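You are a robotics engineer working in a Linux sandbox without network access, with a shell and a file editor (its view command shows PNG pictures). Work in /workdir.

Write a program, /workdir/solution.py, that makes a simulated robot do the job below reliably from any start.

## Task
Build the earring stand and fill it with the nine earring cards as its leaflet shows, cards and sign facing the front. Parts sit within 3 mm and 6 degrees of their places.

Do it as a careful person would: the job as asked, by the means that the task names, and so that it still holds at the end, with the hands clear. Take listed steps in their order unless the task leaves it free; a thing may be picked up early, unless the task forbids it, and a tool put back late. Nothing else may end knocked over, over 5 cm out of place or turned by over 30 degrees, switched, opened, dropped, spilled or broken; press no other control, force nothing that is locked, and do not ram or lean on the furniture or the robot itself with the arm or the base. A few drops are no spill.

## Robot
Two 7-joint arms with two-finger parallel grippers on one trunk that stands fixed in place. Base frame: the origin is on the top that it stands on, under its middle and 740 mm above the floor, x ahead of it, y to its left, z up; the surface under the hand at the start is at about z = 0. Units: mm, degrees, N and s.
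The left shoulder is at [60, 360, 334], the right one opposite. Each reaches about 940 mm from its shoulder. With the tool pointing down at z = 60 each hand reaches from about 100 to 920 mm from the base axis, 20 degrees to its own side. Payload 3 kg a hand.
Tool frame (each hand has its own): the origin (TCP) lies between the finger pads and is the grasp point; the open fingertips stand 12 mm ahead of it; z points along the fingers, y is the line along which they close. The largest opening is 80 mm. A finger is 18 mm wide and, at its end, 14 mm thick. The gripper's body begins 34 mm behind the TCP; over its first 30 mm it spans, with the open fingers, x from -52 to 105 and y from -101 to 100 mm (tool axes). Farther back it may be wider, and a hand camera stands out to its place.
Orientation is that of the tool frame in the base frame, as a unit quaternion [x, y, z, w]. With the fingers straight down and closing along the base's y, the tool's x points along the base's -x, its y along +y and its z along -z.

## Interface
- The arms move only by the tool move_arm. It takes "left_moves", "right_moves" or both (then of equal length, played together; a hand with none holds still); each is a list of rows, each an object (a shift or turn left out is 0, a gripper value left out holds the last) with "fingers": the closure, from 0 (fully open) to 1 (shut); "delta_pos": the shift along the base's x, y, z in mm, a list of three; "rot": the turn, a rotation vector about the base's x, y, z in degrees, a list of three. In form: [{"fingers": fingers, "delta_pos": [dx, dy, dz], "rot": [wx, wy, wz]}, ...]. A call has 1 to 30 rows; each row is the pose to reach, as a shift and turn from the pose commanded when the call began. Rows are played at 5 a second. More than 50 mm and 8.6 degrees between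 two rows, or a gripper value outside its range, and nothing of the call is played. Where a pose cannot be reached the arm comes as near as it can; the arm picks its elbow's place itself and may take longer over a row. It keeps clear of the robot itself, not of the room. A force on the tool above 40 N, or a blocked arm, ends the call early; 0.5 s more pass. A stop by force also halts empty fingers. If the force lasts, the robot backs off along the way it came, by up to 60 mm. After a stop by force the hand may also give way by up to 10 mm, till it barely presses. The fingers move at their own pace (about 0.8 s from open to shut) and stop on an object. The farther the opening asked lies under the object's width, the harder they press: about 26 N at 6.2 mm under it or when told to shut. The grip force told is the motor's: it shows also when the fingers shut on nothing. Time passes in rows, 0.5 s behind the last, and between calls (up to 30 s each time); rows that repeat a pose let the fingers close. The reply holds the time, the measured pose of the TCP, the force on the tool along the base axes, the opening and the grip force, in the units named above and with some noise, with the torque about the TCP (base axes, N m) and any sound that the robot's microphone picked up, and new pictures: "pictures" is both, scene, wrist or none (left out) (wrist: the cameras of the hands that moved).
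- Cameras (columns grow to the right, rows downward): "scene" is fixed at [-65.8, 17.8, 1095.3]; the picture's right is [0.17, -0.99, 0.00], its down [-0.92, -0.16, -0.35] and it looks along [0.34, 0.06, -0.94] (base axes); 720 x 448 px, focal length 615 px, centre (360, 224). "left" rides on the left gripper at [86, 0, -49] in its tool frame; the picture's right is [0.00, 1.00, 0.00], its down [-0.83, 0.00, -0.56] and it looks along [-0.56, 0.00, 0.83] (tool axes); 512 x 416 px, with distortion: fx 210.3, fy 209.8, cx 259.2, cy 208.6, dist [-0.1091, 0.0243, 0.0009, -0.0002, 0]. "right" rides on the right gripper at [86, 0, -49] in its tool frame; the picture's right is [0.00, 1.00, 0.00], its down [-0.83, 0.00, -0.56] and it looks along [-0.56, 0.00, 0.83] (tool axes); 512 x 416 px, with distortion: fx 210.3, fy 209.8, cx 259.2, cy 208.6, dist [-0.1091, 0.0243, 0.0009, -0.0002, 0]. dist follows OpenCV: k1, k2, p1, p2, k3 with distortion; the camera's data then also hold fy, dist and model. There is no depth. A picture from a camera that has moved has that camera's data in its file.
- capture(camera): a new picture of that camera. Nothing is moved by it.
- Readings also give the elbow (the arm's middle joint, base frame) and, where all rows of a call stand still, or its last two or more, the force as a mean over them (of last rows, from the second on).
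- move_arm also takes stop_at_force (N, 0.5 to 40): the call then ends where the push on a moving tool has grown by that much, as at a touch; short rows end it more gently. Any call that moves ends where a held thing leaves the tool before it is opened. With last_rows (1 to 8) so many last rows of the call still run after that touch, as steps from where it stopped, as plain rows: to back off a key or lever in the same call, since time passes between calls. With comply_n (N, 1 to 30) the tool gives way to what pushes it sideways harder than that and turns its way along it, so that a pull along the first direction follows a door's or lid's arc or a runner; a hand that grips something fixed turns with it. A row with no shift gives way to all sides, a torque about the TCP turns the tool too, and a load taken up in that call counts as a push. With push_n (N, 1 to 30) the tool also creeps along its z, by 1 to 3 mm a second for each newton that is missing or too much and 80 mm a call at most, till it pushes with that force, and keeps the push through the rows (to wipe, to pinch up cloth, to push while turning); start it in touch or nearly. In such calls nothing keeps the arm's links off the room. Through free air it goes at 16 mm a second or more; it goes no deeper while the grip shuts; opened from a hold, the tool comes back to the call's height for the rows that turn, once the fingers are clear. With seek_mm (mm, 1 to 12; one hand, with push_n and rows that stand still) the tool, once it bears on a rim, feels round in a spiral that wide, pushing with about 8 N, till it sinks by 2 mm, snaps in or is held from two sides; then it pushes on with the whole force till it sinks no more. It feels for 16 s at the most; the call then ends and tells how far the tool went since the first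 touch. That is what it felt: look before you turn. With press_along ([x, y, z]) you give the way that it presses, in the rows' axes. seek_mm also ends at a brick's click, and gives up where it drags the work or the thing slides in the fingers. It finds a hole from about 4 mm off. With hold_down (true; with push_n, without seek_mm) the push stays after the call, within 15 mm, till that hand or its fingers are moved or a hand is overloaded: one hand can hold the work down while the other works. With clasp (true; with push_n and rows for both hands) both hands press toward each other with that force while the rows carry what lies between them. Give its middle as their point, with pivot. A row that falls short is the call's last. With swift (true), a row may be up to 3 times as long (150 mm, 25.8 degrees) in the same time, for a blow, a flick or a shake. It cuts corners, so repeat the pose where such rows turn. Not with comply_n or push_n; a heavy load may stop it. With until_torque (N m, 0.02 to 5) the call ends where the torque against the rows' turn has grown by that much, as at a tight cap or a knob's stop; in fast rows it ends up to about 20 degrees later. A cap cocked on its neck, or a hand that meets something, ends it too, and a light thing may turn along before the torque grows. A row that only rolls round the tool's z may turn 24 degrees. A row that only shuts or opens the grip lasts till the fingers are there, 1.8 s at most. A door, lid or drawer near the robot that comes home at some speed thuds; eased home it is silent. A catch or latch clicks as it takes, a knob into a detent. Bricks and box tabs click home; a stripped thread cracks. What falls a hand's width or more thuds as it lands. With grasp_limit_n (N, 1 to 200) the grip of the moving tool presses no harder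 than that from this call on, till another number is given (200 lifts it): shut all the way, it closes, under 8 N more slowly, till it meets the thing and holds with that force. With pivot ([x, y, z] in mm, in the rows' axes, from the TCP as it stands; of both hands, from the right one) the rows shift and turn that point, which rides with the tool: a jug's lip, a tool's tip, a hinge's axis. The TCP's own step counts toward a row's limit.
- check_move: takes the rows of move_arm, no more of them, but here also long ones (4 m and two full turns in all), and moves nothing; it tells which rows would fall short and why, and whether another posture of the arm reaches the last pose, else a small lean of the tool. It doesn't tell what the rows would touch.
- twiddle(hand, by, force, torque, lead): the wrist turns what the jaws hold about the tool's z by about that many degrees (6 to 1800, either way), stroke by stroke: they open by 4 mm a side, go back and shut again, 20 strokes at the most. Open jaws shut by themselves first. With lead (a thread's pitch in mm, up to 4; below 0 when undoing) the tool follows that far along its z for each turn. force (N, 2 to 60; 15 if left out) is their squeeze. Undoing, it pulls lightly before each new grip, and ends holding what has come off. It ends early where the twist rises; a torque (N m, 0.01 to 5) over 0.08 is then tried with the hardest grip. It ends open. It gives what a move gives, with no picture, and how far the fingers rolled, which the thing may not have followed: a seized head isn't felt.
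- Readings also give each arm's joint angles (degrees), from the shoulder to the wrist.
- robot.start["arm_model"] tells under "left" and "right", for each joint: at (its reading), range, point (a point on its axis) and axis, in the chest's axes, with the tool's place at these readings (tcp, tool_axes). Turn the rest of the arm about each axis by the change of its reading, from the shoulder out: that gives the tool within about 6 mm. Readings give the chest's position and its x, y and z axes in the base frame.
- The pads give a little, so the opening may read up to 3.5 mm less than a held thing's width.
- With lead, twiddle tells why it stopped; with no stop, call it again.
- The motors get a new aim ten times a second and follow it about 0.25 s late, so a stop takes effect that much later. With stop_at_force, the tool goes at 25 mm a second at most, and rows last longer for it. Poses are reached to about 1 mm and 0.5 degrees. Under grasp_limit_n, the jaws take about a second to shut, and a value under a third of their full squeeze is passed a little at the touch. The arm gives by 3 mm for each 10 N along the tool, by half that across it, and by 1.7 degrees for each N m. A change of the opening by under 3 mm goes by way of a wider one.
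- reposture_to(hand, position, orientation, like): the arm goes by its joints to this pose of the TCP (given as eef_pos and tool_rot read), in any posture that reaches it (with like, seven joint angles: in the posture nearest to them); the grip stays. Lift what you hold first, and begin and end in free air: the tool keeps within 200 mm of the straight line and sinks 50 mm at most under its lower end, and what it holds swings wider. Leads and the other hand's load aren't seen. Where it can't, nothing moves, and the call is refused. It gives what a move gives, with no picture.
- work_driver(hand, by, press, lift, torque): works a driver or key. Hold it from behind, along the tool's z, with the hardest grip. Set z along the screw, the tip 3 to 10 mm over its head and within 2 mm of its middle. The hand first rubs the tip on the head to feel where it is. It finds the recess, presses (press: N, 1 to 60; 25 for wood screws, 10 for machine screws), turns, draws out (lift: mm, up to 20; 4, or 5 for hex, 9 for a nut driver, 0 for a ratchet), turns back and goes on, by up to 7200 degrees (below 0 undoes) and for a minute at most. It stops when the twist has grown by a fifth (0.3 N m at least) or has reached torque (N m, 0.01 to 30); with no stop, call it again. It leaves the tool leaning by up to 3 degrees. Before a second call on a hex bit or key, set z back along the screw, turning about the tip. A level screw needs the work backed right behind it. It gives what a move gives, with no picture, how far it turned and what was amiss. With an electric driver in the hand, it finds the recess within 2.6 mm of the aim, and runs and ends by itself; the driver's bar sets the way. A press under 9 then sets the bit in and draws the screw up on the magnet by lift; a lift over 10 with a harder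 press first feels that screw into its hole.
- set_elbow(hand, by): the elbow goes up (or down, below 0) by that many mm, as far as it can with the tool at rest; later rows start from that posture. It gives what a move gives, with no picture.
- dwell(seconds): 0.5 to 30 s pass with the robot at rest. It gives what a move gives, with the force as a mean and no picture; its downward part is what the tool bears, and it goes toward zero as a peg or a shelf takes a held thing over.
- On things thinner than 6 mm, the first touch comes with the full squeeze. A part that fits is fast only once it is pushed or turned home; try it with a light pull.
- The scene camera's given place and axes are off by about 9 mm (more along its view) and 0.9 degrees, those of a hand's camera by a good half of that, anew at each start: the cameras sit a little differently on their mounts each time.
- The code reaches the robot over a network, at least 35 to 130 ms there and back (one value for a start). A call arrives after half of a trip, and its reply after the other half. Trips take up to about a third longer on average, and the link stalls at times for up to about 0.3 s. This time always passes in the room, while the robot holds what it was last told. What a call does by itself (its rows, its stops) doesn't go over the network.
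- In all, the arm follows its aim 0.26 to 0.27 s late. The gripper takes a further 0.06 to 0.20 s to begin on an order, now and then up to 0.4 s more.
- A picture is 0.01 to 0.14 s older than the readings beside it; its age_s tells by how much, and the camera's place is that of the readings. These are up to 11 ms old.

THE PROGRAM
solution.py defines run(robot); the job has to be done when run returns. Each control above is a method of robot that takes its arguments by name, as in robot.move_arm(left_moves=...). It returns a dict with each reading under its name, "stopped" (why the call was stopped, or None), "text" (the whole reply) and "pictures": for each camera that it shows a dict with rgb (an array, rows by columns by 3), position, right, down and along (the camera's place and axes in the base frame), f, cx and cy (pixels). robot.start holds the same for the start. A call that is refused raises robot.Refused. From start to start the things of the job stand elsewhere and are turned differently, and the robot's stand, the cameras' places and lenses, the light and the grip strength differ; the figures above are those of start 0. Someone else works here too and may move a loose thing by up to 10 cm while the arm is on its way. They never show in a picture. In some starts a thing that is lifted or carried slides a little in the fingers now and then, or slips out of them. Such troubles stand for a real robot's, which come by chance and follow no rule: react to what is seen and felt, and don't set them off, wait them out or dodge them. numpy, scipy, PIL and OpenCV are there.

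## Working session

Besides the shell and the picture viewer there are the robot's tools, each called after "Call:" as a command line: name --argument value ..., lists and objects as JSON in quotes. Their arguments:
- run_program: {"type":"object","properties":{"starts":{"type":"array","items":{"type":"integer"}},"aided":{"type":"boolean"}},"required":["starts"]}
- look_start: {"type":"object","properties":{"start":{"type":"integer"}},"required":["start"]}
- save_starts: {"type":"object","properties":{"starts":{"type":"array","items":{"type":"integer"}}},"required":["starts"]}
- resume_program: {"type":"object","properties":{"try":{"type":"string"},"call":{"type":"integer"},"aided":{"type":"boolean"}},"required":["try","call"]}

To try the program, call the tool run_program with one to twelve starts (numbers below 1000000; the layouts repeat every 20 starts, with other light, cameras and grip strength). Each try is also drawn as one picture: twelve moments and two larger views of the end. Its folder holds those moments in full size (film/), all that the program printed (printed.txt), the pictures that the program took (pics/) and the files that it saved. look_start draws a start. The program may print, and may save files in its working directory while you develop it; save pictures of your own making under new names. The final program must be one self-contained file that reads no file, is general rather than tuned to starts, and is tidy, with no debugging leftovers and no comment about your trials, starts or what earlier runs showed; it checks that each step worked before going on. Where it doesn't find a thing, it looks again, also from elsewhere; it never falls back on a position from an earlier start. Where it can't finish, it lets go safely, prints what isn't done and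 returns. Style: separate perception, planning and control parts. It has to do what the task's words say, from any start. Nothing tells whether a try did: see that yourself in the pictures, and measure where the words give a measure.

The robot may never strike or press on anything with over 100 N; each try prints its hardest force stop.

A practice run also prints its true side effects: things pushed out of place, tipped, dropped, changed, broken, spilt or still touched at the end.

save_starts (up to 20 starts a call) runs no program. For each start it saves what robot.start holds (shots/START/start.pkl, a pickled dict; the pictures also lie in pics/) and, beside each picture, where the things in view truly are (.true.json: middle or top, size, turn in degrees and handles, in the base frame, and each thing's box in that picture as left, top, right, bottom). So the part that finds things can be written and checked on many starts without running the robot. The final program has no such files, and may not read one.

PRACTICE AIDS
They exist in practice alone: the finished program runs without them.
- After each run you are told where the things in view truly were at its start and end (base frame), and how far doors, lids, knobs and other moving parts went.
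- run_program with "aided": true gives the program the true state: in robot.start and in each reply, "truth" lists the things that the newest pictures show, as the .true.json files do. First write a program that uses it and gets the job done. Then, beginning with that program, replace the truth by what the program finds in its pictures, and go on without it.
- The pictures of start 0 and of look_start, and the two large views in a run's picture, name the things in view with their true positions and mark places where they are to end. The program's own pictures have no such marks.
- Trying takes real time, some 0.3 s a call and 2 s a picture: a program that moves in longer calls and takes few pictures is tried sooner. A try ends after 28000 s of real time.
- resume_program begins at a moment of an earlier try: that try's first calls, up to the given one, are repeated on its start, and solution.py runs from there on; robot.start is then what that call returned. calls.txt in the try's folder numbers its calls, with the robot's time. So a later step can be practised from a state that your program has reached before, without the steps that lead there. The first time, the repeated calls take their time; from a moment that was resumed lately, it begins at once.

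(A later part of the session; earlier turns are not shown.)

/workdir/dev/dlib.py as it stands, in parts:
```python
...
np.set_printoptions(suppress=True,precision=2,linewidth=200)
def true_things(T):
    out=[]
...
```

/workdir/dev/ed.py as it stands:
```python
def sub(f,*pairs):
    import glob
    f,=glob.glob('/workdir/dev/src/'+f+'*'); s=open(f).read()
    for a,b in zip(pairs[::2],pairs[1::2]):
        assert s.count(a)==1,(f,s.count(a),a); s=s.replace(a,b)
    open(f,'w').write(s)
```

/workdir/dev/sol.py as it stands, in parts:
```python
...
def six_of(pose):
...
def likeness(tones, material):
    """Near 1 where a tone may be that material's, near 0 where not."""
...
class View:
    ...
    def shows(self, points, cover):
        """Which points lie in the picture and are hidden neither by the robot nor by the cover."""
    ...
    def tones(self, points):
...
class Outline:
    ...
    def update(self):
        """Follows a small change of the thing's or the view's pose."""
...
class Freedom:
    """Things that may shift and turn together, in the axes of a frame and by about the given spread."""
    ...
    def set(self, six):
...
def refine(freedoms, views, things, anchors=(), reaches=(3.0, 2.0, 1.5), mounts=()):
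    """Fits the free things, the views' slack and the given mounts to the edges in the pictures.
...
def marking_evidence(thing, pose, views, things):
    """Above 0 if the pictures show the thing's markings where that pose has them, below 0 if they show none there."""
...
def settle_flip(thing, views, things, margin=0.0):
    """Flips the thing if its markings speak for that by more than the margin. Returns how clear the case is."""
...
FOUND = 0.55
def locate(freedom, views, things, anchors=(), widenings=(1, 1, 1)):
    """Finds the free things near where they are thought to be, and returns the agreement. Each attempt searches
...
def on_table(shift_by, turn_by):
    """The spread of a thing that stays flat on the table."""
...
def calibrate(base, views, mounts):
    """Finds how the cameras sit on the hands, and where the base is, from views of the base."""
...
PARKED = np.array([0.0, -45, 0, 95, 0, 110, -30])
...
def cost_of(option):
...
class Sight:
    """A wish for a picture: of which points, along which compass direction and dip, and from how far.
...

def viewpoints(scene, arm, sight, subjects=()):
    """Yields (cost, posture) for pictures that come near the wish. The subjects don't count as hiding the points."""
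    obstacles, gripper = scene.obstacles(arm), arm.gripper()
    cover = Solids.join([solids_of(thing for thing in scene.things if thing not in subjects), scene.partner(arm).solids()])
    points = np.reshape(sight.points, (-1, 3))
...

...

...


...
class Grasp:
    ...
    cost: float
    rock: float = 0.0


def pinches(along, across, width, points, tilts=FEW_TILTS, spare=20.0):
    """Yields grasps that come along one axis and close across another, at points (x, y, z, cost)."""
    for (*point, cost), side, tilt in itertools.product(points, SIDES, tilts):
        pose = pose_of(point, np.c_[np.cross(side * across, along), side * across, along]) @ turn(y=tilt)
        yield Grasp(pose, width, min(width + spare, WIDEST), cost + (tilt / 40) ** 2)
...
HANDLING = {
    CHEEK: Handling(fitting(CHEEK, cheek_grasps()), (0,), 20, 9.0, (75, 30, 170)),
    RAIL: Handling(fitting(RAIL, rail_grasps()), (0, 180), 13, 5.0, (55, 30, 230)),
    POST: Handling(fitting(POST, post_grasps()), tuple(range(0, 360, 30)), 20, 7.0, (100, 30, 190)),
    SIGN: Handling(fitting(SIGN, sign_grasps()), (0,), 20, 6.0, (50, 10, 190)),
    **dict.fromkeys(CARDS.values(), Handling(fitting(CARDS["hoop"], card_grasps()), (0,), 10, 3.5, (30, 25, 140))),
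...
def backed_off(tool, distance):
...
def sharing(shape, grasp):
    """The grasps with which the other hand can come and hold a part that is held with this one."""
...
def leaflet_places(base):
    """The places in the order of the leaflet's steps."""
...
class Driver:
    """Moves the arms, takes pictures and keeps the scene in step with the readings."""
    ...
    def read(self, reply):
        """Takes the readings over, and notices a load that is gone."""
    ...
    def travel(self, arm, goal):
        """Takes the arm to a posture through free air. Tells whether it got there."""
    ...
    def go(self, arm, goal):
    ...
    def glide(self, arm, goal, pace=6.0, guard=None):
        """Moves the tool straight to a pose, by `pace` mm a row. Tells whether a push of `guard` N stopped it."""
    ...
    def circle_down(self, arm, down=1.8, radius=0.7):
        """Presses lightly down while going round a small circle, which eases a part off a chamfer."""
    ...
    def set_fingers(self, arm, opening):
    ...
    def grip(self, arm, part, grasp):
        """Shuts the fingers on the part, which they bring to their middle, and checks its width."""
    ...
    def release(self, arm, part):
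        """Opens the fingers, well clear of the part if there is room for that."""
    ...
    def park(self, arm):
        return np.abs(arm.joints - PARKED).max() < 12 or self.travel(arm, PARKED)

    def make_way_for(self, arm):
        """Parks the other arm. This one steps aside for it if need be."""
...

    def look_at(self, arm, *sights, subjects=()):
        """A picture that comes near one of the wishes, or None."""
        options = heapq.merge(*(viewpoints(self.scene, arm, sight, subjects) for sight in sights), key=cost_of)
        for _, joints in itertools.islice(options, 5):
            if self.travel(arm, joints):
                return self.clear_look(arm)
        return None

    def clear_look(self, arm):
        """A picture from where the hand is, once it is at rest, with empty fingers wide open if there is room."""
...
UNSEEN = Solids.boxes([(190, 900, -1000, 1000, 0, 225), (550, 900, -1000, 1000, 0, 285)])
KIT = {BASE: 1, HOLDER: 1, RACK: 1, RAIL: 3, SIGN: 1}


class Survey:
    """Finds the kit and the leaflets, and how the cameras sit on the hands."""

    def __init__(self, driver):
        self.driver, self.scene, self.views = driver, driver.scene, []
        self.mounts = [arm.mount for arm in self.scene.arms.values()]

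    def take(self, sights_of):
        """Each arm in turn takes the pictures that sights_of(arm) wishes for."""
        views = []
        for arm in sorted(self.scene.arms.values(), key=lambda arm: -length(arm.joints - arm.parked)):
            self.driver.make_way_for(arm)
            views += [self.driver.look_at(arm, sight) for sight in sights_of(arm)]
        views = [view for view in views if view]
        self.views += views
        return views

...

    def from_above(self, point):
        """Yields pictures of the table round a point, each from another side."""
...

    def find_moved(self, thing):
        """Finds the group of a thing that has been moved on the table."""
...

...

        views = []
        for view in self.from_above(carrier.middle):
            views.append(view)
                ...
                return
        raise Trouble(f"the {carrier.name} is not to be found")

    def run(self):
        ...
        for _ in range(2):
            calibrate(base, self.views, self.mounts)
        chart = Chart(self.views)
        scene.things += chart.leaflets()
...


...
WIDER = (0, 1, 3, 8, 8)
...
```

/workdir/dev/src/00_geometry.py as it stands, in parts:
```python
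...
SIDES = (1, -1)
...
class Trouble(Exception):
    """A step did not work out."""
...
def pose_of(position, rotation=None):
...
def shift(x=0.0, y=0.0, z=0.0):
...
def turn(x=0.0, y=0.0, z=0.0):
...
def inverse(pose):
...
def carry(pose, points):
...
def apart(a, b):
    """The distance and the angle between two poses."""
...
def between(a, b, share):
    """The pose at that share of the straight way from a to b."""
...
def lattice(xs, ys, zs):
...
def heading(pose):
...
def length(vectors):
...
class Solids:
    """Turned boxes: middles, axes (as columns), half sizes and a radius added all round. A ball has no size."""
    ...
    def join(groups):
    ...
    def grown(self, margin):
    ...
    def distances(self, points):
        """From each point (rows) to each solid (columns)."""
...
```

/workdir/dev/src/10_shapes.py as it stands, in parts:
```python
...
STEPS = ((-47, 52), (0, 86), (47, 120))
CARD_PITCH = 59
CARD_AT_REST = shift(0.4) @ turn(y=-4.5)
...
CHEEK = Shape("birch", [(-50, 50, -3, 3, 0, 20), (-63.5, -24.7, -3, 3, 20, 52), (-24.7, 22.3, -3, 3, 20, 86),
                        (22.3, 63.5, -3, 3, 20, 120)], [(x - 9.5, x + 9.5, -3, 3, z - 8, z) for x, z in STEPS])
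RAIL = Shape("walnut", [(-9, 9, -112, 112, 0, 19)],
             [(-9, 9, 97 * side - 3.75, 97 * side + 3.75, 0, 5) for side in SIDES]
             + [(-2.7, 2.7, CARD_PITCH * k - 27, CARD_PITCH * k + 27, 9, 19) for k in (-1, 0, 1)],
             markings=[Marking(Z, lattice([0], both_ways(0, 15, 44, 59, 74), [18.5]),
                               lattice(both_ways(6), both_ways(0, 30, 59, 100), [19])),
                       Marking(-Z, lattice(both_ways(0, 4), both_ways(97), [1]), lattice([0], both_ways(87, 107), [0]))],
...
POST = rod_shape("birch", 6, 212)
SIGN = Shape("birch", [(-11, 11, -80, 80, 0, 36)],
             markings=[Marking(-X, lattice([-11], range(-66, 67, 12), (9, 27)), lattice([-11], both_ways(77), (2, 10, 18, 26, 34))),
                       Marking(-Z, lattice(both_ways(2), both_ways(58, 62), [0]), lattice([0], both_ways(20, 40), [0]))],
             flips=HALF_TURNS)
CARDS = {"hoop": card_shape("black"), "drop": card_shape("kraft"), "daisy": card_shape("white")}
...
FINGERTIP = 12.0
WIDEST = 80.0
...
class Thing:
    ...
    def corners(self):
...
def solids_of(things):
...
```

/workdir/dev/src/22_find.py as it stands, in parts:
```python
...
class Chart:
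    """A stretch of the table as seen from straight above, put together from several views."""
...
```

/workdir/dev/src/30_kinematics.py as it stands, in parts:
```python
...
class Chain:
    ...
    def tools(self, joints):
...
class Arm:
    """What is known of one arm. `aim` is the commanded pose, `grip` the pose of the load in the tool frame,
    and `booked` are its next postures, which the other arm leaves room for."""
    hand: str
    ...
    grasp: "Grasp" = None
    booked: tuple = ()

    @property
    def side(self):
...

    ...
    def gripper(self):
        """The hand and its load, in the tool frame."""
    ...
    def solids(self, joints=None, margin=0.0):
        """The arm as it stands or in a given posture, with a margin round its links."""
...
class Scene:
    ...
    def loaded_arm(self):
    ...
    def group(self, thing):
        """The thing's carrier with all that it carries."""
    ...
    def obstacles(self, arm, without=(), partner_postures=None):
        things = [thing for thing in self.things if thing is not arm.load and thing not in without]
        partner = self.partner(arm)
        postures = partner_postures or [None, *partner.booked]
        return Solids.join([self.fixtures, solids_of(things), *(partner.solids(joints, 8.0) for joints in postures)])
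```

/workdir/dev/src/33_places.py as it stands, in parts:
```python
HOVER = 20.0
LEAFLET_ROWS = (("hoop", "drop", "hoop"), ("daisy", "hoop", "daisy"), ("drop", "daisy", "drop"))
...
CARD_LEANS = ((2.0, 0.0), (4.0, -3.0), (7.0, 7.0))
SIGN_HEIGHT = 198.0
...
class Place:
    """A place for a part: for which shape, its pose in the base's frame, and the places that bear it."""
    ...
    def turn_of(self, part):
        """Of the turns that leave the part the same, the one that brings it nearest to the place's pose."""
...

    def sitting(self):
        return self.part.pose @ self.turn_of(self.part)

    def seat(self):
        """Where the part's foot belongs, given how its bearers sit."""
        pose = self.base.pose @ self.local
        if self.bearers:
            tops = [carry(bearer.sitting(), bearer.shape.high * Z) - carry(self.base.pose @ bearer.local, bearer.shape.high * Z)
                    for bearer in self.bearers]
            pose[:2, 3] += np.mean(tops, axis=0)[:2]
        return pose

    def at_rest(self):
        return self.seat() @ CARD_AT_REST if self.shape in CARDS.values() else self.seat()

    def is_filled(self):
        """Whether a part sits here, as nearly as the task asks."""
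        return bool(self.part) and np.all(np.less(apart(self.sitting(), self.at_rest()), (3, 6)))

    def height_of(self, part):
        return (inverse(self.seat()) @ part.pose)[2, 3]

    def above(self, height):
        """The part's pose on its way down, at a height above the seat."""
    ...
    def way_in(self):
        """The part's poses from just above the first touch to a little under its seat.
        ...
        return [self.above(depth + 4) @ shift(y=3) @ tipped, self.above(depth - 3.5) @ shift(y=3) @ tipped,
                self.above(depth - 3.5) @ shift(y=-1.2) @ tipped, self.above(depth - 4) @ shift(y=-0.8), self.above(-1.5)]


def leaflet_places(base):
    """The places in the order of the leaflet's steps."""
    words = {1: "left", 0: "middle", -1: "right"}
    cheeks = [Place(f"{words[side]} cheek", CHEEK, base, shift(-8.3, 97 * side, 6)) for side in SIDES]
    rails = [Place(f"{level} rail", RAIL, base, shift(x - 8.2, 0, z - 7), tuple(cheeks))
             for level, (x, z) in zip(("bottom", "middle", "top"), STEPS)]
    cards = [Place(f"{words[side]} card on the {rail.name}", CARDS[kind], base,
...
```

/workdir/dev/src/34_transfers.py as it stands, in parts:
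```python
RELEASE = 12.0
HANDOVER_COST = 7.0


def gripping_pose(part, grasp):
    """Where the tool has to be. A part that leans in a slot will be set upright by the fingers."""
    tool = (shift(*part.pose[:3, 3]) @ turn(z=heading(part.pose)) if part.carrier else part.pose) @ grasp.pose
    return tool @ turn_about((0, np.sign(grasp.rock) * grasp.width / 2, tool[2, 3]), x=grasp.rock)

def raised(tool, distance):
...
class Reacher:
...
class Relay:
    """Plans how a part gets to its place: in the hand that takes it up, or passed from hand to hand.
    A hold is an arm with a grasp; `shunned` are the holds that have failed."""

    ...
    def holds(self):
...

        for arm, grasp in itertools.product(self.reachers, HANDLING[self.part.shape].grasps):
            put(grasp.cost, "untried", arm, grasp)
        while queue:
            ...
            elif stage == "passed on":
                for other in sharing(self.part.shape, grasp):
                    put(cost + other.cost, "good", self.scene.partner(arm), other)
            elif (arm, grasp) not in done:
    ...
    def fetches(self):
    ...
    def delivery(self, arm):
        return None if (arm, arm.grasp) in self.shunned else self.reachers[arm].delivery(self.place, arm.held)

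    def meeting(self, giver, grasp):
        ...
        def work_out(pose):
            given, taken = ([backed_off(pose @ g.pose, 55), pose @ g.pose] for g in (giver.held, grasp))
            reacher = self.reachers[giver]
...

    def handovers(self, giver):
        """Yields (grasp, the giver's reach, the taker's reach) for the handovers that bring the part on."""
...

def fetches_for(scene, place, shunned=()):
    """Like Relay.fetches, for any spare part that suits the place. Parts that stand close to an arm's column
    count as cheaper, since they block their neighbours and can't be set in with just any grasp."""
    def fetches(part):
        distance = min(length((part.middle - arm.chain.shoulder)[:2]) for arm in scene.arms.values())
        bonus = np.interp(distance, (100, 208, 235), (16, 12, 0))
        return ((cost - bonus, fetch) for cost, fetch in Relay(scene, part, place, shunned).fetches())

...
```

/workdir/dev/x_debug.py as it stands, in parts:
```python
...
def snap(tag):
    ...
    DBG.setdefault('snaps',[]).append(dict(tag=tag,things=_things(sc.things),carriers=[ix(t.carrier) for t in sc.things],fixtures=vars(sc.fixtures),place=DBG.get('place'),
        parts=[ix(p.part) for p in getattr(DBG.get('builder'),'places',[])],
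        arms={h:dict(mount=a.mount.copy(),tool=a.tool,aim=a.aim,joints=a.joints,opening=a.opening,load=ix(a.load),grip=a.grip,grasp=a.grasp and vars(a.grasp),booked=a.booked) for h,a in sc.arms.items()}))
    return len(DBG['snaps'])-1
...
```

```bash
cd /workdir && cat > dev/src/51_build.py <<'E'
# The fingers keep a part flat between them, but it may slide and turn in that plane. By its edges it may twist too.
HELD_SPREAD = (0.7, 0.04, 0.7, 0.06, 0.5, 0.06)
EDGEWISE_SPREAD = (1.2, 0.1, 0.7, 0.4, 1.2, 0.4)
SEATED_SPREAD = (0.6, 0.6, 0.8, 1.0, 1.0, 0.6)
NUDGES = ((0, 0), (0, 0), (0, 0), (0.8, 0.8), (-0.8, -0.8), (0.8, -0.8), (-0.8, 0.8))
MOST_ACTIONS = 20


class Builder:
    """Fills the places of the stand in the leaflet's order. `touched` is the part that a hand was last at,
    until it has been seen at rest again."""

    def __init__(self, driver, survey):
        self.driver, self.scene, self.survey = driver, driver.scene, survey
        self.base = survey.base
        self.steps = leaflet_steps(self.base)
        self.touched, self.hold, self.failures = None, None, []

    def fetch(self, part, arm, grasp, reach):
        """Looks at the part from right above it and takes it up, unless it has been moved."""
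        driver = self.driver
        driver.make_way_for(arm)
        driver.set_fingers(arm, grasp.opening)
        driver.go(arm, reach.postures[0])
        if not self.survey.is_in_place(part, [driver.clear_look(arm)]):
            return
        self.touched, tool = part, gripping_pose(part, grasp)
        hover = reach.tools[0] @ inverse(reach.tools[1]) @ tool
        by_the_tips = carry(inverse(tool), part.corners)[:, 2].min() > 4
        driver.set_fingers(arm, grasp.opening)
        try:
            for pose, pace in ((raised(tool, 28), 5), (backed_off(tool, -4 * by_the_tips), 2.5)):
                if driver.glide(arm, pose, pace, guard=4) and (inverse(tool) @ arm.tool)[2, 3] < -2.5:
                    raise Trouble(f"the fingers met something over the {part.name}")
            driver.grip(arm, part, grasp)
        finally:
            driver.glide(arm, hover)

    def measure_load(self, arm, views, anchors=()):
        """Finds how the part lies in the fingers. Tells whether that is about as it was thought to."""
        part, thought = arm.load, arm.grip
        freedom = Freedom([part], arm.tool, EDGEWISE_SPREAD if arm.grasp.edgewise else HELD_SPREAD)
        if locate(freedom, views, self.scene.things, anchors, (0, 2, 6, 14, 14)) < FOUND / 2:
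            raise Trouble(f"the {part.name} can't be made out in the fingers")
        settle_flip(part, views, self.scene.things, margin=0.35)
        arm.grip = inverse(arm.tool) @ part.pose
        return max(apart(inverse(thought), inverse(arm.grip))) < 6

    def hand_over(self, giver, grasp, give, take):
        driver, taker, part = self.driver, self.scene.partner(giver), giver.load
        driver.make_way_for(giver)
        driver.go(giver, give.postures[1])
        lookers = [giver] + [taker] * driver.aim_camera(taker, face_sights(part), [part])
        views = [driver.clear_look(looker) for looker in lookers]
        if not self.measure_load(giver, views):
            return
        driver.set_fingers(taker, grasp.opening)
        driver.go(taker, take.postures[0])
        if not self.measure_load(giver, views[1:] + [driver.clear_look(looker) for looker in (taker, giver)]):
            return
        tool = part.pose @ grasp.pose
        driver.set_fingers(taker, grasp.opening)
        try:
            if any(driver.glide(taker, backed_off(tool, distance), 3, guard=3) for distance in (35, 0)):
                raise Trouble(f"the {taker.hand} hand met something on its way to the {part.name}")
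            driver.grip(taker, part, grasp)
            driver.release(giver, part)
        finally:
            empty = taker if giver.load else giver
            driver.glide(empty, backed_off(empty.aim, BACK_OFF))

    def lower(self, arm, place, offset):
        """Lowers the part into its place until it bears. Tells whether that is on its seat."""
        driver, handling, part = self.driver, HANDLING[place.shape], arm.load
        first, *way = [shift(*offset) @ pose @ inverse(arm.grip @ place.turn_of(part)) for pose in place.way_in()]
        if driver.glide(arm, first, 4, handling.push):
            return False
        if any(driver.glide(arm, tool, 1.5, handling.push) for tool in way) and place.height_of(part) > 1.5:
            driver.circle_down(arm)
            driver.glide(arm, way[-1], 1.5, handling.push / 2)
        return place.height_of(part) < 1.5

    def insert(self, arm, place, lookers):
        """Measures the part against the stand and sets it in, over and over until it sits; then lets go.
        Tells whether it got that far, which it doesn't if the stand or the part have shifted."""
        driver, part, hover, drift = self.driver, arm.load, arm.aim, np.zeros(2)
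        for nudge in NUDGES:
            views = [driver.clear_look(looker) for looker in lookers]
            if not self.survey.is_in_place(self.base, views):
                return False
            for bearer in place.bearers:
                self.measure_seated(bearer.part, views, (0, 1))
            if not self.measure_load(arm, views, self.scene.group(self.base)):
                return False
            try:
                if self.lower(arm, place, nudge - drift):
                    driver.release(arm, part)
                    driver.glide(arm, between(arm.aim, hover, 0.25))
                    return True
                drift = 0.6 * ((arm.tool - arm.aim) @ arm.grip)[:2, 3]
            finally:
                driver.glide(arm, hover, 4)
        raise Trouble(f"the {place.name} does not go in")

    def measure_seated(self, part, views, widenings=WIDER):
        stand = [thing for thing in self.scene.group(self.base) if thing is not part]
        return locate(Freedom([part], part.pose, SEATED_SPREAD), views, self.scene.things, stand, widenings) > FOUND

    def accept(self, place):
        """Counts the place as filled if the part that was just seen at rest sits in it."""
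        part, self.touched = self.touched, None
        if place.holds(part):
            place.part, part.carrier = part, self.base

    def deliver(self, arm, place, reach):
        driver, part, partner = self.driver, arm.load, self.scene.partner(arm)
        driver.make_way_for(arm)
        driver.go(arm, reach.postures[0])
        watched = any(driver.aim_camera(partner, place.sights(*wish), [part], reach.postures) for wish in ((1, 20), (1.5, 35)))
        lookers = [arm] + [partner] * watched
        if self.insert(arm, place, lookers):
            part.pose = place.at_rest()
            if self.measure_seated(part, [driver.clear_look(looker) for looker in lookers]) and place.holds(part):
                self.accept(place)

    def set_down(self, arm):
        """Lowers the load onto a free stretch of the table and lets go of it."""
        driver, part = self.driver, arm.load
        driver.make_way_for(arm)
        for reach in itertools.islice(ways_down(self.scene, arm), 4):
            if driver.travel(arm, reach.postures[0]):
                driver.glide(arm, shift(z=-15) @ reach.tools[1], 3, guard=3)
                driver.release(arm, part)
                driver.glide(arm, reach.tools[0])
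                return
        raise Trouble(f"there is nowhere to set the {part.name} down")

    def advance(self, place):
        """Takes the next action that brings a part nearer to the place."""
        if arm := self.scene.loaded_arm():
            self.hold = arm.load, arm, arm.grasp
            relay = Relay(self.scene, arm.load, place, self.failures)
            hopeful = self.failures.count(self.hold) < 4
            if handover := hopeful and relay.handover(arm):
                self.hand_over(arm, *handover)
            elif reach := hopeful and relay.delivery(arm):
                self.deliver(arm, place, reach)
            else:
                self.set_down(arm)
        elif self.touched:
            self.survey.find_fallen(self.touched, [place.at_rest()])
            self.accept(place)
        elif option := next(fetches_for(self.scene, place, self.failures), None):
            self.hold = option[1][:3]
            self.fetch(*option[1])
        else:
            raise Trouble("no hand can bring a part there")

    def fill(self, place):
        for _ in range(MOST_ACTIONS):
            try:
                self.advance(place)
            except Trouble as trouble:
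                print(f"{place.name}: {trouble}")
                self.failures.append(self.hold)
            if place.part:
                return
        raise Trouble(f"the {place.name} could not be set in")

    def inspect(self):
        """Looks the whole stand over, and fills a place again if its part no longer sits there."""
        views = list(self.survey.looks_at(self.base.middle + 100 * Z, 320))
        self.survey.is_in_place(self.base, views)
        for place in itertools.chain(*self.steps):
            if not (self.measure_seated(place.part, views, (0, 1, 3)) and place.holds(place.part)):
                self.touched, place.part.carrier, place.part = place.part, None, None
                self.fill(place)

    def run(self):
        for step in self.steps:
            for place in easiest_order(self.scene, step)[1]:
                self.fill(place)
        self.inspect()

    def wind_up(self):
        """Sets down what is still held, takes the hands clear and tells what isn't done."""
        with contextlib.suppress(Trouble):
            if arm := self.scene.loaded_arm():
                self.set_down(arm)
        for arm in self.scene.arms.values():
            with contextlib.suppress(Trouble):
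                self.driver.make_way_for(arm)
        missing = [place.name for place in itertools.chain(*self.steps) if not place.part]
        print("Not done: " + ", ".join(missing) if missing else "The stand is built and filled.")


def run(robot):
    driver = Driver(robot)
    survey = Survey(driver)
    builder = Builder(driver, survey)
    try:
        survey.run()
        builder.run()
    except (Trouble, robot.Refused) as trouble:
        print(f"Stopping: {trouble}")
    finally:
        builder.wind_up()
E
cat >> dev/src/22_find.py <<'E'


class Traces:
    """Where the pictures show a material that no known thing accounts for, and where they show none."""

    def __init__(self, chart, material, things, fixed):
        self.origin, self.layers = chart.grid[0, 0, :2], {}
        self.known = Solids.join([solids_of(things), fixed])
        alike = Solids.join([solids_of(thing for thing in things if thing.shape.material == material).grown(3), fixed])
        points = chart.grid.reshape(-1, 3) + 0.1 * Z
        for view in chart.views:
            own = likeness(view.tones(chart.grid), material)
            free, unlike = (view.shows(points, cover).reshape(own.shape) for cover in (self.known, alike))
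            self.layers[view] = np.float32(own * unlike * (0.6 + 0.4 * free) - (1 - own) * free)

    def evidence(self, points):
        """From -1 to 1, for rows of points: whether the material is there in all views."""
        total = 0.0
        for view, layer in self.layers.items():
            eye = view.pose[:3, 3]
            shadow = eye[:2] + (points - eye)[..., :2] * eye[2] / np.maximum(eye[2] - points[..., 2:], 1)
            total += cv2.remap(layer, np.float32((shadow - self.origin)[..., ::-1] / Chart.CELL), None, cv2.INTER_LINEAR)
        return total / len(self.layers)

    def poses(self, part, random, climbers=40, trials=60):
        """Poses at which the part may have come to rest, the likeliest first. They are drawn at random round
        the points with the most evidence, and bettered in ever smaller steps."""
        inner = part.shape.inner[:48] - part.shape.middle
        places = part.middle * (1, 1, 0) + np.c_[random.laplace(0, 80, (30000, 2)), random.exponential(30, 30000)]
        places = random.choice(places[np.argsort(-self.evidence(places[None])[0])[:100]], (climbers, trials))
        turns = Rotation.from_quat(random.normal(size=(climbers * trials, 4)))
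        for step in np.geomspace(18, 1.5, 16):
            points = inner @ turns.as_matrix().transpose(0, 2, 1) + places.reshape(-1, 1, 3)
            buried = self.known.distances(points[:, :8].reshape(-1, 3)).min(1).reshape(-1, 8) <= 0
            score = (self.evidence(points).mean(1) - 0.3 * buried.mean(1)).reshape(climbers, trials)
            best = (np.arange(climbers) * trials + score.argmax(1))[np.argsort(-score.max(1))]
            places, turns = places.reshape(-1, 1, 3)[best], turns[np.repeat(best, trials)]
            noise = random.normal(0, step, (climbers, trials, 6)) * np.linspace(0, 1.3, trials)[:, None]
            places, turns = places + noise[..., :3] / 2, Rotation.from_rotvec(noise[..., 3:].reshape(-1, 3), True) * turns
        return [pose_of(place, rotation) @ shift(*-part.shape.middle)
                for place, rotation in zip(places[:, 0], turns[::trials].as_matrix())]


def locate_freely(part, poses, views, things, most=8):
    """Fits the part at each of the poses that differ, keeps the best fit and tells whether that is good."""
    results, tried = [(FOUND, part.pose)], []
    for part.pose in poses:
        if len(tried) < most and all(length(part.corners[:, None] - other).min(1).max() > 12 for other in tried):
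            tried.append(part.corners)
            agreed = locate(Freedom([part], shift(*part.middle), (2, 2, 2, 3, 3, 3)), views, things, widenings=(0, 1, 2))
            results.append((agreed, part.pose))
            if agreed > 0.85:
                break
    agreed, part.pose = max(results, key=lambda result: result[0])
    return agreed > FOUND
E
dev/py - <<'E'
from ed import sub
sub('40','''    def look_at(self, arm, *sights, subjects=()):
        """A picture that comes near one of the wishes, or None."""
        options = heapq.merge(*(viewpoints(self.scene, arm, sight, subjects) for sight in sights), key=cost_of)
        for _, joints in itertools.islice(options, 5):
            if self.travel(arm, joints):
                return self.clear_look(arm)
        return None
''','''    def aim_camera(self, arm, sights, subjects=(), partner_postures=None):
        """Takes the hand's camera to where it comes near one of the wishes. Tells whether it got there."""
        options = heapq.merge(*(viewpoints(self.scene, arm, sight, subjects, partner_postures) for sight in sights), key=cost_of)
        return any(self.travel(arm, joints) for _, joints in itertools.islice(options, 5))
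''')
sub('31','''def viewpoints(scene, arm, sight, subjects=()):''','''def face_sights(part):
    """Wishes for a picture of either broad side of a part in the air."""
    normal = part.pose[:3, part.shape.size.argmin()]
    return [Sight(carry(part.pose, part.shape.inner[:12]), np.degrees(np.arctan2(y, x)),
                  np.clip(np.degrees(np.arcsin(-z)), 20, 70), 110 + part.shape.size.max() / 2) for x, y, z in (normal, -normal)]


def viewpoints(scene, arm, sight, subjects, partner_postures):''','obstacles, gripper = scene.obstacles(arm), arm.gripper()\n    cover','obstacles, gripper = scene.obstacles(arm, (), partner_postures), arm.gripper()\n    cover')
sub('30','''    booked: tuple = ()
''','','''`grip` the pose of the load in the tool frame,
    and `booked` are its next postures, which the other arm leaves room for.''','''`grip` the pose of the load in the tool frame.''',
'''        things = [thing for thing in self.things if thing is not arm.load and thing not in without]
        partner = self.partner(arm)
        postures = partner_postures or [None, *partner.booked]
        return Solids.join([self.fixtures, solids_of(things), *(partner.solids(joints, 8.0) for joints in postures)])''',
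'''        """What the arm has to keep clear of. The other arm counts as it stands, or in the given postures."""
        things = [thing for thing in self.things if thing is not arm.load and thing not in without]
        partner = [self.partner(arm).solids(joints, 8.0) for joints in partner_postures or [None]]
        return Solids.join([self.fixtures, solids_of(things), *partner])''')
sub('32','''    rock: float = 0.0
''','''    rock: float = 0.0

    @property
    def edgewise(self):
        """Whether the fingers hold a plate by its edges."""
        return self.width > 40
''')
s=open('/workdir/dev/src/33_places.py').read()
sub('33',s[s.index('    def sitting('):s.index('    def height_of')],'''    def seat(self):
        """Where the part's foot belongs, given how its bearers sit."""
        pose = self.base.pose @ self.local
        if self.bearers:
            tops = [carry(bearer.part.pose - self.base.pose @ bearer.local, bearer.shape.high * Z) for bearer in self.bearers]
            pose[:2, 3] += np.mean(tops, axis=0)[:2]
        return pose

    def at_rest(self):
        return self.seat() @ CARD_AT_REST if self.shape in CARDS.values() else self.seat()

    def holds(self, part):
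        """Whether the part stands here the right way round, with its whole foot on the seat."""
        off = inverse(self.seat()) @ part.pose @ self.turn_of(part)
        return (length(off[:2, 3]) < 3 and np.abs(carry(off, self.shape.corners[::2])[:, 2]).max() < 2.5
                and off[0, 0] > 0.95 and off[2, 2] > 0.985)

''',s[s.index('def leaflet_places'):],'''def leaflet_steps(base):
    """The places that each of the leaflet's steps fills."""
    words = {1: "left", 0: "middle", -1: "right"}
    cheeks = [Place(f"{words[side]} cheek", CHEEK, base, shift(-8.3, 97 * side, 6)) for side in SIDES]
    rails = [Place(f"{level} rail", RAIL, base, shift(x - 8.2, 0, z - 7), tuple(cheeks))
             for level, (x, z) in zip(("bottom", "middle", "top"), STEPS)]
    rows = [[Place(f"{words[side]} card on the {rail.name}", CARDS[kind], base,
                   rail.local @ shift(0, CARD_PITCH * side, 9), (rail,), leans) for side, kind in zip(words, kinds)]
            for rail, kinds, leans in zip(rails[::-1], LEAFLET_ROWS, CARD_LEANS)]
    posts = [Place(f"{words[side]} post", POST, base, shift(70, 60 * side, 6)) for side in SIDES]
    return [cheeks, rails, *rows, posts, [Place("sign", SIGN, base, shift(70, 0, SIGN_HEIGHT), tuple(posts))]]
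''','''self.above(depth - 4) @ shift(y=-0.8), self.above(-1.5)]
''','''self.above(depth - 4) @ shift(y=-0.8), self.above(-1.5)]

    def sights(self, farther, swing):
        """Wishes for a picture of the place with the part's foot over it, from either side."""
        azimuth, dip, distance = HANDLING[self.shape].sight
        foot = self.shape.corners[::2] * 0.85
        points = np.concatenate([carry(self.above(height), foot) for height in (self.hover - HOVER + 3, self.hover + 15)])
        return [Sight(points, heading(self.base.pose) + side * azimuth, dip, distance * farther, swing) for side in SIDES]
''')
s=open('/workdir/dev/src/34_transfers.py').read()
sub('34','RELEASE = 12.0\n','RELEASE = 12.0\nBACK_OFF = 55.0\n','g.pose, 55)','g.pose, BACK_OFF)',
'''    tool = (shift(*part.pose[:3, 3]) @ turn(z=heading(part.pose)) if part.carrier else part.pose) @ grasp.pose
''','''    upright = shift(*part.pose[:3, 3]) @ turn(z=heading(part.pose))
    tool = (upright if part.carrier and not grasp.edgewise else part.pose) @ grasp.pose
''',s[s.index('    A hold is an arm'):s.index('        for arm, grasp in itertools.product(self.reachers')],'''    A hold is an arm with a grasp; `failures` are the (part, arm, grasp) with which something has gone wrong."""

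    def __init__(self, scene, part, place, failures=()):
        self.scene, self.part, self.place = scene, part, place
        self.failed = [hold for other, *hold in failures if other is part]
        self.reachers = {arm: Reacher(scene, arm, part) for arm in scene.arms.values()}

    def penalty(self, arm, grasp):
        return sum(2 + 4 * (failed_grasp is grasp) for failed_arm, failed_grasp in self.failed if failed_arm is arm)

    def holds(self):
        """Yields (cost still to come, hold) for the holds from which the part can get to its place, the cheapest first."""
        queue, order, done = [], itertools.count(), set()

        def put(cost, stage, *hold):
            if hold not in done or stage == "passed on":
                heapq.heappush(queue, (cost, next(order), stage, hold))

''','put(grasp.cost, "untried", arm, grasp)','put(grasp.cost + self.penalty(arm, grasp), "untried", arm, grasp)',
'''                for other in sharing(self.part.shape, grasp):
                    put(cost + other.cost, "good", self.scene.partner(arm), other)''','''                giver = self.scene.partner(arm)
                for other in sharing(self.part.shape, grasp):
                    put(cost + other.cost + self.penalty(giver, other), "good", giver, other)''',
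'return None if (arm, arm.grasp) in self.shunned else self.reachers','return self.reachers',
s[s.index('    def handovers('):s.index('def fetches_for')],'''    def handover(self, giver):
        """(Grasp, the giver's reach, the taker's reach) for the best handover, or None if none is worth while."""
        direct, free = self.delivery(giver), sharing(self.part.shape, giver.held)
        limit = direct.cost + self.penalty(giver, giver.grasp) - HANDOVER_COST if direct else np.inf
        holds = itertools.takewhile(lambda hold: cost_of(hold) < limit, self.holds() if limit > 0 else ())
        meetings = (self.meeting(giver, grasp) for _, (arm, grasp) in holds if arm is not giver and grasp in free)
        return next((meeting[1] for meeting in itertools.islice(meetings, 25) if meeting), None)


def ways_down(scene, arm):
    """Yields reaches that bring the load down to the table, the farthest from other things first."""
    reacher = Reacher(scene, arm, arm.load)
    height = max(carry(arm.grip, arm.load.shape.corners)[:, 2].max(), FINGERTIP)
    spots = lattice(range(260, 560, 50), arm.side * np.arange(-150, 500, 50), [0])
    room = solids_of(thing for thing in scene.things if thing is not arm.load).distances(spots).min(1)
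    for spot, yaw in itertools.product(spots[np.argsort(-room)[:30]], range(0, 360, 90)):
        tool = shift(*spot) @ turn(z=yaw) @ turn(y=180)
        if reach := reacher.reach([backed_off(tool, height + 60), backed_off(tool, height + 5)], WIDEST):
            yield reach


''','def fetches_for(scene, place, shunned=()):','def fetches_for(scene, place, failures=()):','Relay(scene, part, place, shunned).fetches()','Relay(scene, part, place, failures).fetches()',
'''can't be set in with just any grasp."""''','''can't be set in with just any grasp.
    So does a part that has given trouble, since it may lie in the way."""''',
'(16, 12, 0))','(16, 12, 0)) + 25 * any(part in failure for failure in failures)')
E
```

```text
(no output)
```

```bash
cd /workdir && dev/py - <<'E'
from ed import sub
sub('34','+ 25 * any(part in failure for failure in failures)','''
        bonus += 25 * (not part.carrier and any(part in failure for failure in failures))''','(16, 12, 0)) \n','(16, 12, 0))\n','So does a part that has given','So does a loose part that has given')
s=open('/workdir/dev/src/50_survey.py').read()
sub('50','''            views += [self.driver.look_at(arm, sight) for sight in sights_of(arm)]
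        views = [view for view in views if view]
''','''            views += [self.driver.clear_look(arm) for sight in sights_of(arm) if self.driver.aim_camera(arm, [sight])]
''','arm.joints - arm.parked','arm.joints - PARKED',
'''    """Finds the kit and the leaflets, and how the cameras sit on the hands."""''','''    """Finds the kit, the leaflets and how the cameras sit on the hands, and finds things again that have moved."""''',
'''SIGN: 1}
''','''SIGN: 1}
WIDER = (0, 1, 3, 8, 8)
ALL_ROUND = ((0, 85), (70, 50), (-70, 50), (180, 55))
''',
s[s.index('    def from_above'):s.index('    def find_moved')],'''    def looks_at(self, point, distance, directions, subjects):
        """Yields a picture of the point from each direction (azimuth and dip), by the hand that gets there best."""
        for direction in directions:
            sight = Sight(point, *direction, distance)
            costs = {arm: cost_of(next(viewpoints(self.scene, arm, sight, subjects, [PARKED]), [np.inf])) + 9 * bool(arm.load)
                     for arm in self.scene.arms.values()}
            for arm in sorted(costs, key=costs.get):
                self.driver.make_way_for(arm)
                if self.driver.aim_camera(arm, [sight], subjects):
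                    yield self.driver.clear_look(arm)
                    break

    def is_in_place(self, thing, views):
        """Finds the thing's group again, in these pictures or else in new ones. Tells whether it is where it was."""
        group, before = self.scene.group(thing), thing.pose
        freedom = Freedom(group, shift(*group[0].middle[:2]), on_table(3, 1.5))
        if locate(freedom, views, self.scene.things, widenings=WIDER) < FOUND:
            self.find_moved(thing)
            return False
        return max(apart(before, thing.pose)) < 5

''','for view in self.from_above(carrier.middle):','for view in self.looks_at(carrier.middle, 350, ALL_ROUND, self.scene.things):',
'''        raise Trouble(f"the {carrier.name} is not to be found")
''','''        if carrier.shape not in HANDLING:
            raise Trouble(f"the {carrier.name} is not to be found")
        self.find_fallen(thing)

    def find_fallen(self, part, guesses=()):
        """Finds a part that may lie or lean anyhow, and then measures it from nearby."""
        things, views = self.scene.things, []
        others = [thing for thing in things if thing is not part]
        for distance in (240, 420):
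            views += self.looks_at(part.middle, distance, ALL_ROUND, things)
            chart = Chart(views, part.middle[:2] - 1.2 * distance, part.middle[:2] + 1.2 * distance)
            poses = itertools.chain([part.pose, *guesses], likely_poses(part, chart, others, self.scene.fixtures))
            if views and locate_freely(part, poses, views, things):
                near = list(self.looks_at(part.middle, 130 + part.shape.size.max() / 3, ALL_ROUND[:3], [part]))
                refine([Freedom([part], shift(*part.middle), ANYHOW)], near + views, things)
                settle_flip(part, near + views, things, margin=0.1)
                return
        raise Trouble(f"the {part.name} is not to be found")

    def read_sign(self, sign):
        """Looks at the sign's sides until it is clear which one is lettered."""
        directions = [(heading(sign.pose) + azimuth, 45) for azimuth in (0, 180, 35, 145)]
        views = []
        for view in self.looks_at(carry(sign.pose, SIGN.inner[:12]), 190, directions, [sign]):
            if self.is_in_place(sign, [view]):
                views.append(view)
            if settle_flip(sign, views, self.scene.things, margin=0.02) > 0.2:
                return
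''','''        calibrate(base, self.views, self.mounts)
        chart''','''        calibrate(base, self.views, self.mounts)
        chart''')
s=open('/workdir/dev/src/50_survey.py').read()
open('/workdir/dev/src/50_survey.py','w').write(s+'''        self.read_sign(next(thing for thing in scene.things if thing.shape is SIGN))
        return base
''')
s=open('/workdir/dev/src/22_find.py').read()
sub('22',s[s.index('class Traces'):],'''def traces(chart, material, things, fixed):
    """A function that rates rows of points from -1 to 1: whether all the chart's views show the material there,
    with no known thing to account for it."""
    known = Solids.join([solids_of(things), fixed])
    alike = Solids.join([solids_of(thing for thing in things if thing.shape.material == material).grown(3), fixed])
    cells, layers = chart.grid.reshape(-1, 3) + 0.1 * Z, []
    for view in chart.views:
        own = likeness(view.tones(chart.grid), material)
        free, unlike = (view.shows(cells, cover).reshape(own.shape) for cover in (known, alike))
        layers.append((view.pose[:3, 3], np.float32(own * unlike * (0.6 + 0.4 * free) - (1 - own) * free)))

    def seen_from(eye, layer, points):
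        shadows = eye + (points - eye) * eye[2] / np.maximum(eye[2] - points[..., 2:], 1)
        return cv2.remap(layer, np.float32((shadows - cells[0])[..., 1::-1] / chart.CELL), None, cv2.INTER_LINEAR)

    return lambda points: np.mean([seen_from(eye, layer, points) for eye, layer in layers], axis=0)


def likely_poses(part, chart, things, fixed, climbers=40, trials=60):
    """Yields poses at which a part may have come to rest, the likeliest first. They are drawn at random round
    the points with the most traces, and bettered in ever smaller steps."""
    rating, random = traces(chart, part.shape.material, things, fixed), np.random.default_rng(0)
    known, inner = Solids.join([solids_of(things), fixed]), part.shape.inner[:48] - part.shape.middle
    middles = random.choice(chart.grid.reshape(-1, 3), 30000) + random.exponential(30, (30000, 1)) * Z
    middles = random.choice(middles[np.argsort(-rating(middles[None])[0])[:100]], (climbers, trials))
    turns = Rotation.from_quat(random.normal(size=(climbers * trials, 4)))
    for step in np.geomspace(18, 1.5, 16):
        points = inner @ turns.as_matrix().transpose(0, 2, 1) + middles.reshape(-1, 1, 3)
        buried = known.distances(points[:, :8].reshape(-1, 3)).min(1).reshape(-1, 8) <= 0
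        score = (rating(points).mean(1) - 0.3 * buried.mean(1)).reshape(climbers, trials)
        best = (np.arange(climbers) * trials + score.argmax(1))[np.argsort(-score.max(1))]
        noise = random.normal(0, step, (climbers, trials, 6)) * np.linspace(0, 1.3, trials)[:, None]
        middles = middles.reshape(-1, 1, 3)[best] + noise[..., :3] / 2
        turns = Rotation.from_rotvec(noise[..., 3:].reshape(-1, 3), degrees=True) * turns[np.repeat(best, trials)]
    for middle, rotation in zip(middles[:, 0], turns[::trials].as_matrix()):
        yield pose_of(middle, rotation) @ shift(*-part.shape.middle)


ANYHOW = (2, 2, 2, 3, 3, 3)


def locate_freely(part, poses, views, things, most=10):
    """Fits the part at each of the poses that differ, keeps the best fit and tells whether that is good."""
    results, tried = [(FOUND, part.pose)], []
    for pose in poses:
        part.pose = pose
        if len(tried) < most and all(length(part.corners - other).max() > 15 for other in tried):
            tried += [carry(pose @ flip, part.shape.corners) for flip in (shift(), *part.shape.flips)]
            agreed = locate(Freedom([part], shift(*part.middle), ANYHOW), views, things, widenings=(0, 1, 2))
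            results.append((agreed, part.pose))
            if agreed > 0.85:
                break
    agreed, part.pose = max(results, key=lambda result: result[0])
    return agreed > FOUND
''')
s=open('/workdir/dev/src/51_build.py').read()
sub('51','''    def __init__(self, driver, survey):
        self.driver, self.scene, self.survey = driver, driver.scene, survey
        self.base = survey.base
        self.steps = leaflet_steps(self.base)
''','''    def __init__(self, driver):
        self.driver, self.scene, self.survey = driver, driver.scene, Survey(driver)
        self.base, self.steps = None, leaflet_steps(None)
''','''        views = list(self.survey.looks_at(self.base.middle + 100 * Z, 320))
''','''        views = list(self.survey.looks_at(self.base.middle + 100 * Z, 300, ((35, 35), (-35, 35)), self.scene.things))
''','''    def run(self):
''','''    def run(self):
        self.base = self.survey.run()
        self.steps = leaflet_steps(self.base)
''','''    driver = Driver(robot)
    survey = Survey(driver)
    builder = Builder(driver, survey)
    try:
        survey.run()
''','''    builder = Builder(Driver(robot))
    try:
''')
# dev tools
import re
def rep(f,*p):
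    s=open('/workdir/dev/'+f).read()
    for a,b in zip(p[::2],p[1::2]):
        assert a in s,(f,a); s=s.replace(a,b)
    open('/workdir/dev/'+f,'w').write(s)
rep('x_debug.py',",booked=a.booked","","getattr(DBG.get('builder'),'places',[])","itertools.chain(*getattr(DBG.get('builder'),'steps',[]))")
rep('dlib.py',"def true_things","def leaflet_places(b): return list(itertools.chain(*leaflet_steps(b)))\ndef true_things")
E
cat > dev/x_job.py <<'E'
def _pre(owner,name,show):
    f=getattr(owner,name)
    def g(*a,**k):
        show(*a,**k)
        try: return f(*a,**k)
        except Trouble as e:
            if not hasattr(e,'told'): e.told=1; P('TROUBLE in',name,e,'snap',snap('trouble'))
            raise
    setattr(owner,name,g)
def _g(g): return 'grasp %s %s w%g r%g'%(g.pose[:3,3],g.pose[:3,2],g.width,g.rock)
def _at(s): return 'call %d t %.0f snap %s'%(s.driver.robot.n,s.driver.robot.t,snap('at'))
_pre(Builder,'fill',lambda s,p:(DBG.update(place=p.name,builder=s),P('==',p.name,_at(s))))
_pre(Builder,'advance',lambda *a:0)
_pre(Builder,'inspect',lambda s:P('== inspect',_at(s)))
_pre(Builder,'fetch',lambda s,t,a,g,r:P(' FETCH',t.name,t.pose[:3,3],a.hand,_g(g),'cost %.1f'%r.cost,r.postures[1].round(),_at(s)))
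_pre(Builder,'hand_over',lambda s,a,g,gi,ta:P(' HANDOVER from',a.hand,_g(g),'at',gi.tools[1][:3,3],'cost %.1f %.1f'%(gi.cost,ta.cost),_at(s)))
_pre(Builder,'deliver',lambda s,a,p,r:P(' DELIVER',a.hand,'cost %.1f'%r.cost,r.postures[1].round(),_at(s)))
_pre(Builder,'set_down',lambda s,a:P('NOTE set_down',a.hand,_at(s)))
_pre(Survey,'find_moved',lambda s,t:P('NOTE find_moved',t.name,t.middle,_at(s)))
_pre(Survey,'find_fallen',lambda s,t,*a:P('NOTE find_fallen',t.name,t.middle,_at(s)))
wrap(Survey,'find_fallen',lambda r,s,t,*a:P('NOTE found',t.name,t.middle.round(1),'x',t.pose[:3,0],'z',t.pose[:3,2],_at(s)))
wrap(Survey,'find_moved',lambda r,s,t,*a:P('NOTE found',t.name,t.middle.round(1),round(heading(t.pose))))
wrap(Builder,'lower',lambda r,s,a,p,o:P(' LOWER',r,'h %.1f'%p.height_of(a.load)))
wrap(Place,'holds',lambda r,s,t:P(' holds' if r else 'NOTE not seated',six_of(inverse(s.seat())@t.pose@s.turn_of(t))))
_flip=settle_flip
def settle_flip(t,views,things,margin=0.):
    b=t.pose; ev=np.array([marking_evidence(t,b@f,views,things) for f in (shift(),*t.shape.flips)]); r=_flip(t,views,things,margin)
    if len(ev)>1: P('   flips' if b is t.pose else 'NOTE flipped',t.name,[v.index for v in views][-4:],ev)
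    return r
def _glide(r,s,arm,goal,pace=12,guard=None,**k):
    if guard: P('  glide',s.robot.n,arm.hand[0],'TOUCH' if r else '','togo',(goal-arm.tool)[:3,3],'off',(arm.tool-arm.aim)[:3,3],six_of(arm.tool@inverse(arm.aim))[3:],'F',s.robot.last[arm.hand+'_wrist_force'],'w',arm.opening)
wrap(Driver,'glide',_glide)
wrap(Driver,'grip',lambda r,s,arm,p,g:P('  grip',arm.opening,'F',s.robot.last[arm.hand+'_wrist_force'],s.robot.last[arm.hand+'_torque']))
wrap(Router,'route',lambda r,s,g: r is None and P('  NOROUTE',s.start.round(),g.round().tolist(),'snap',snap('noroute')))
wrap(Driver,'aim_camera',lambda r,s,arm,*a,**k: r or P('  NOVIEW',arm.hand,'snap',snap('noview')))
wrap(Driver,'circle_down',lambda r,s,arm:P('  circle off',(arm.tool-arm.aim)[:3,3],'F',s.robot.last[arm.hand+'_wrist_force']))
run=debugged(run)
E
dev/build.sh dev/x_debug.py dev/x_job.py; python3 -m pyflakes dev/sol.py 2>&1 | head; dev/py -c "import sol"; tail -40 runs/017_start26/printed.txt | cut -c1-200; ls runs/017_start26
```

```text
python3.13: No module named pyflakes
calls.txt
dbg.pkl
dbg.txt
film
film.png
pics
printed.txt
solution.py
```

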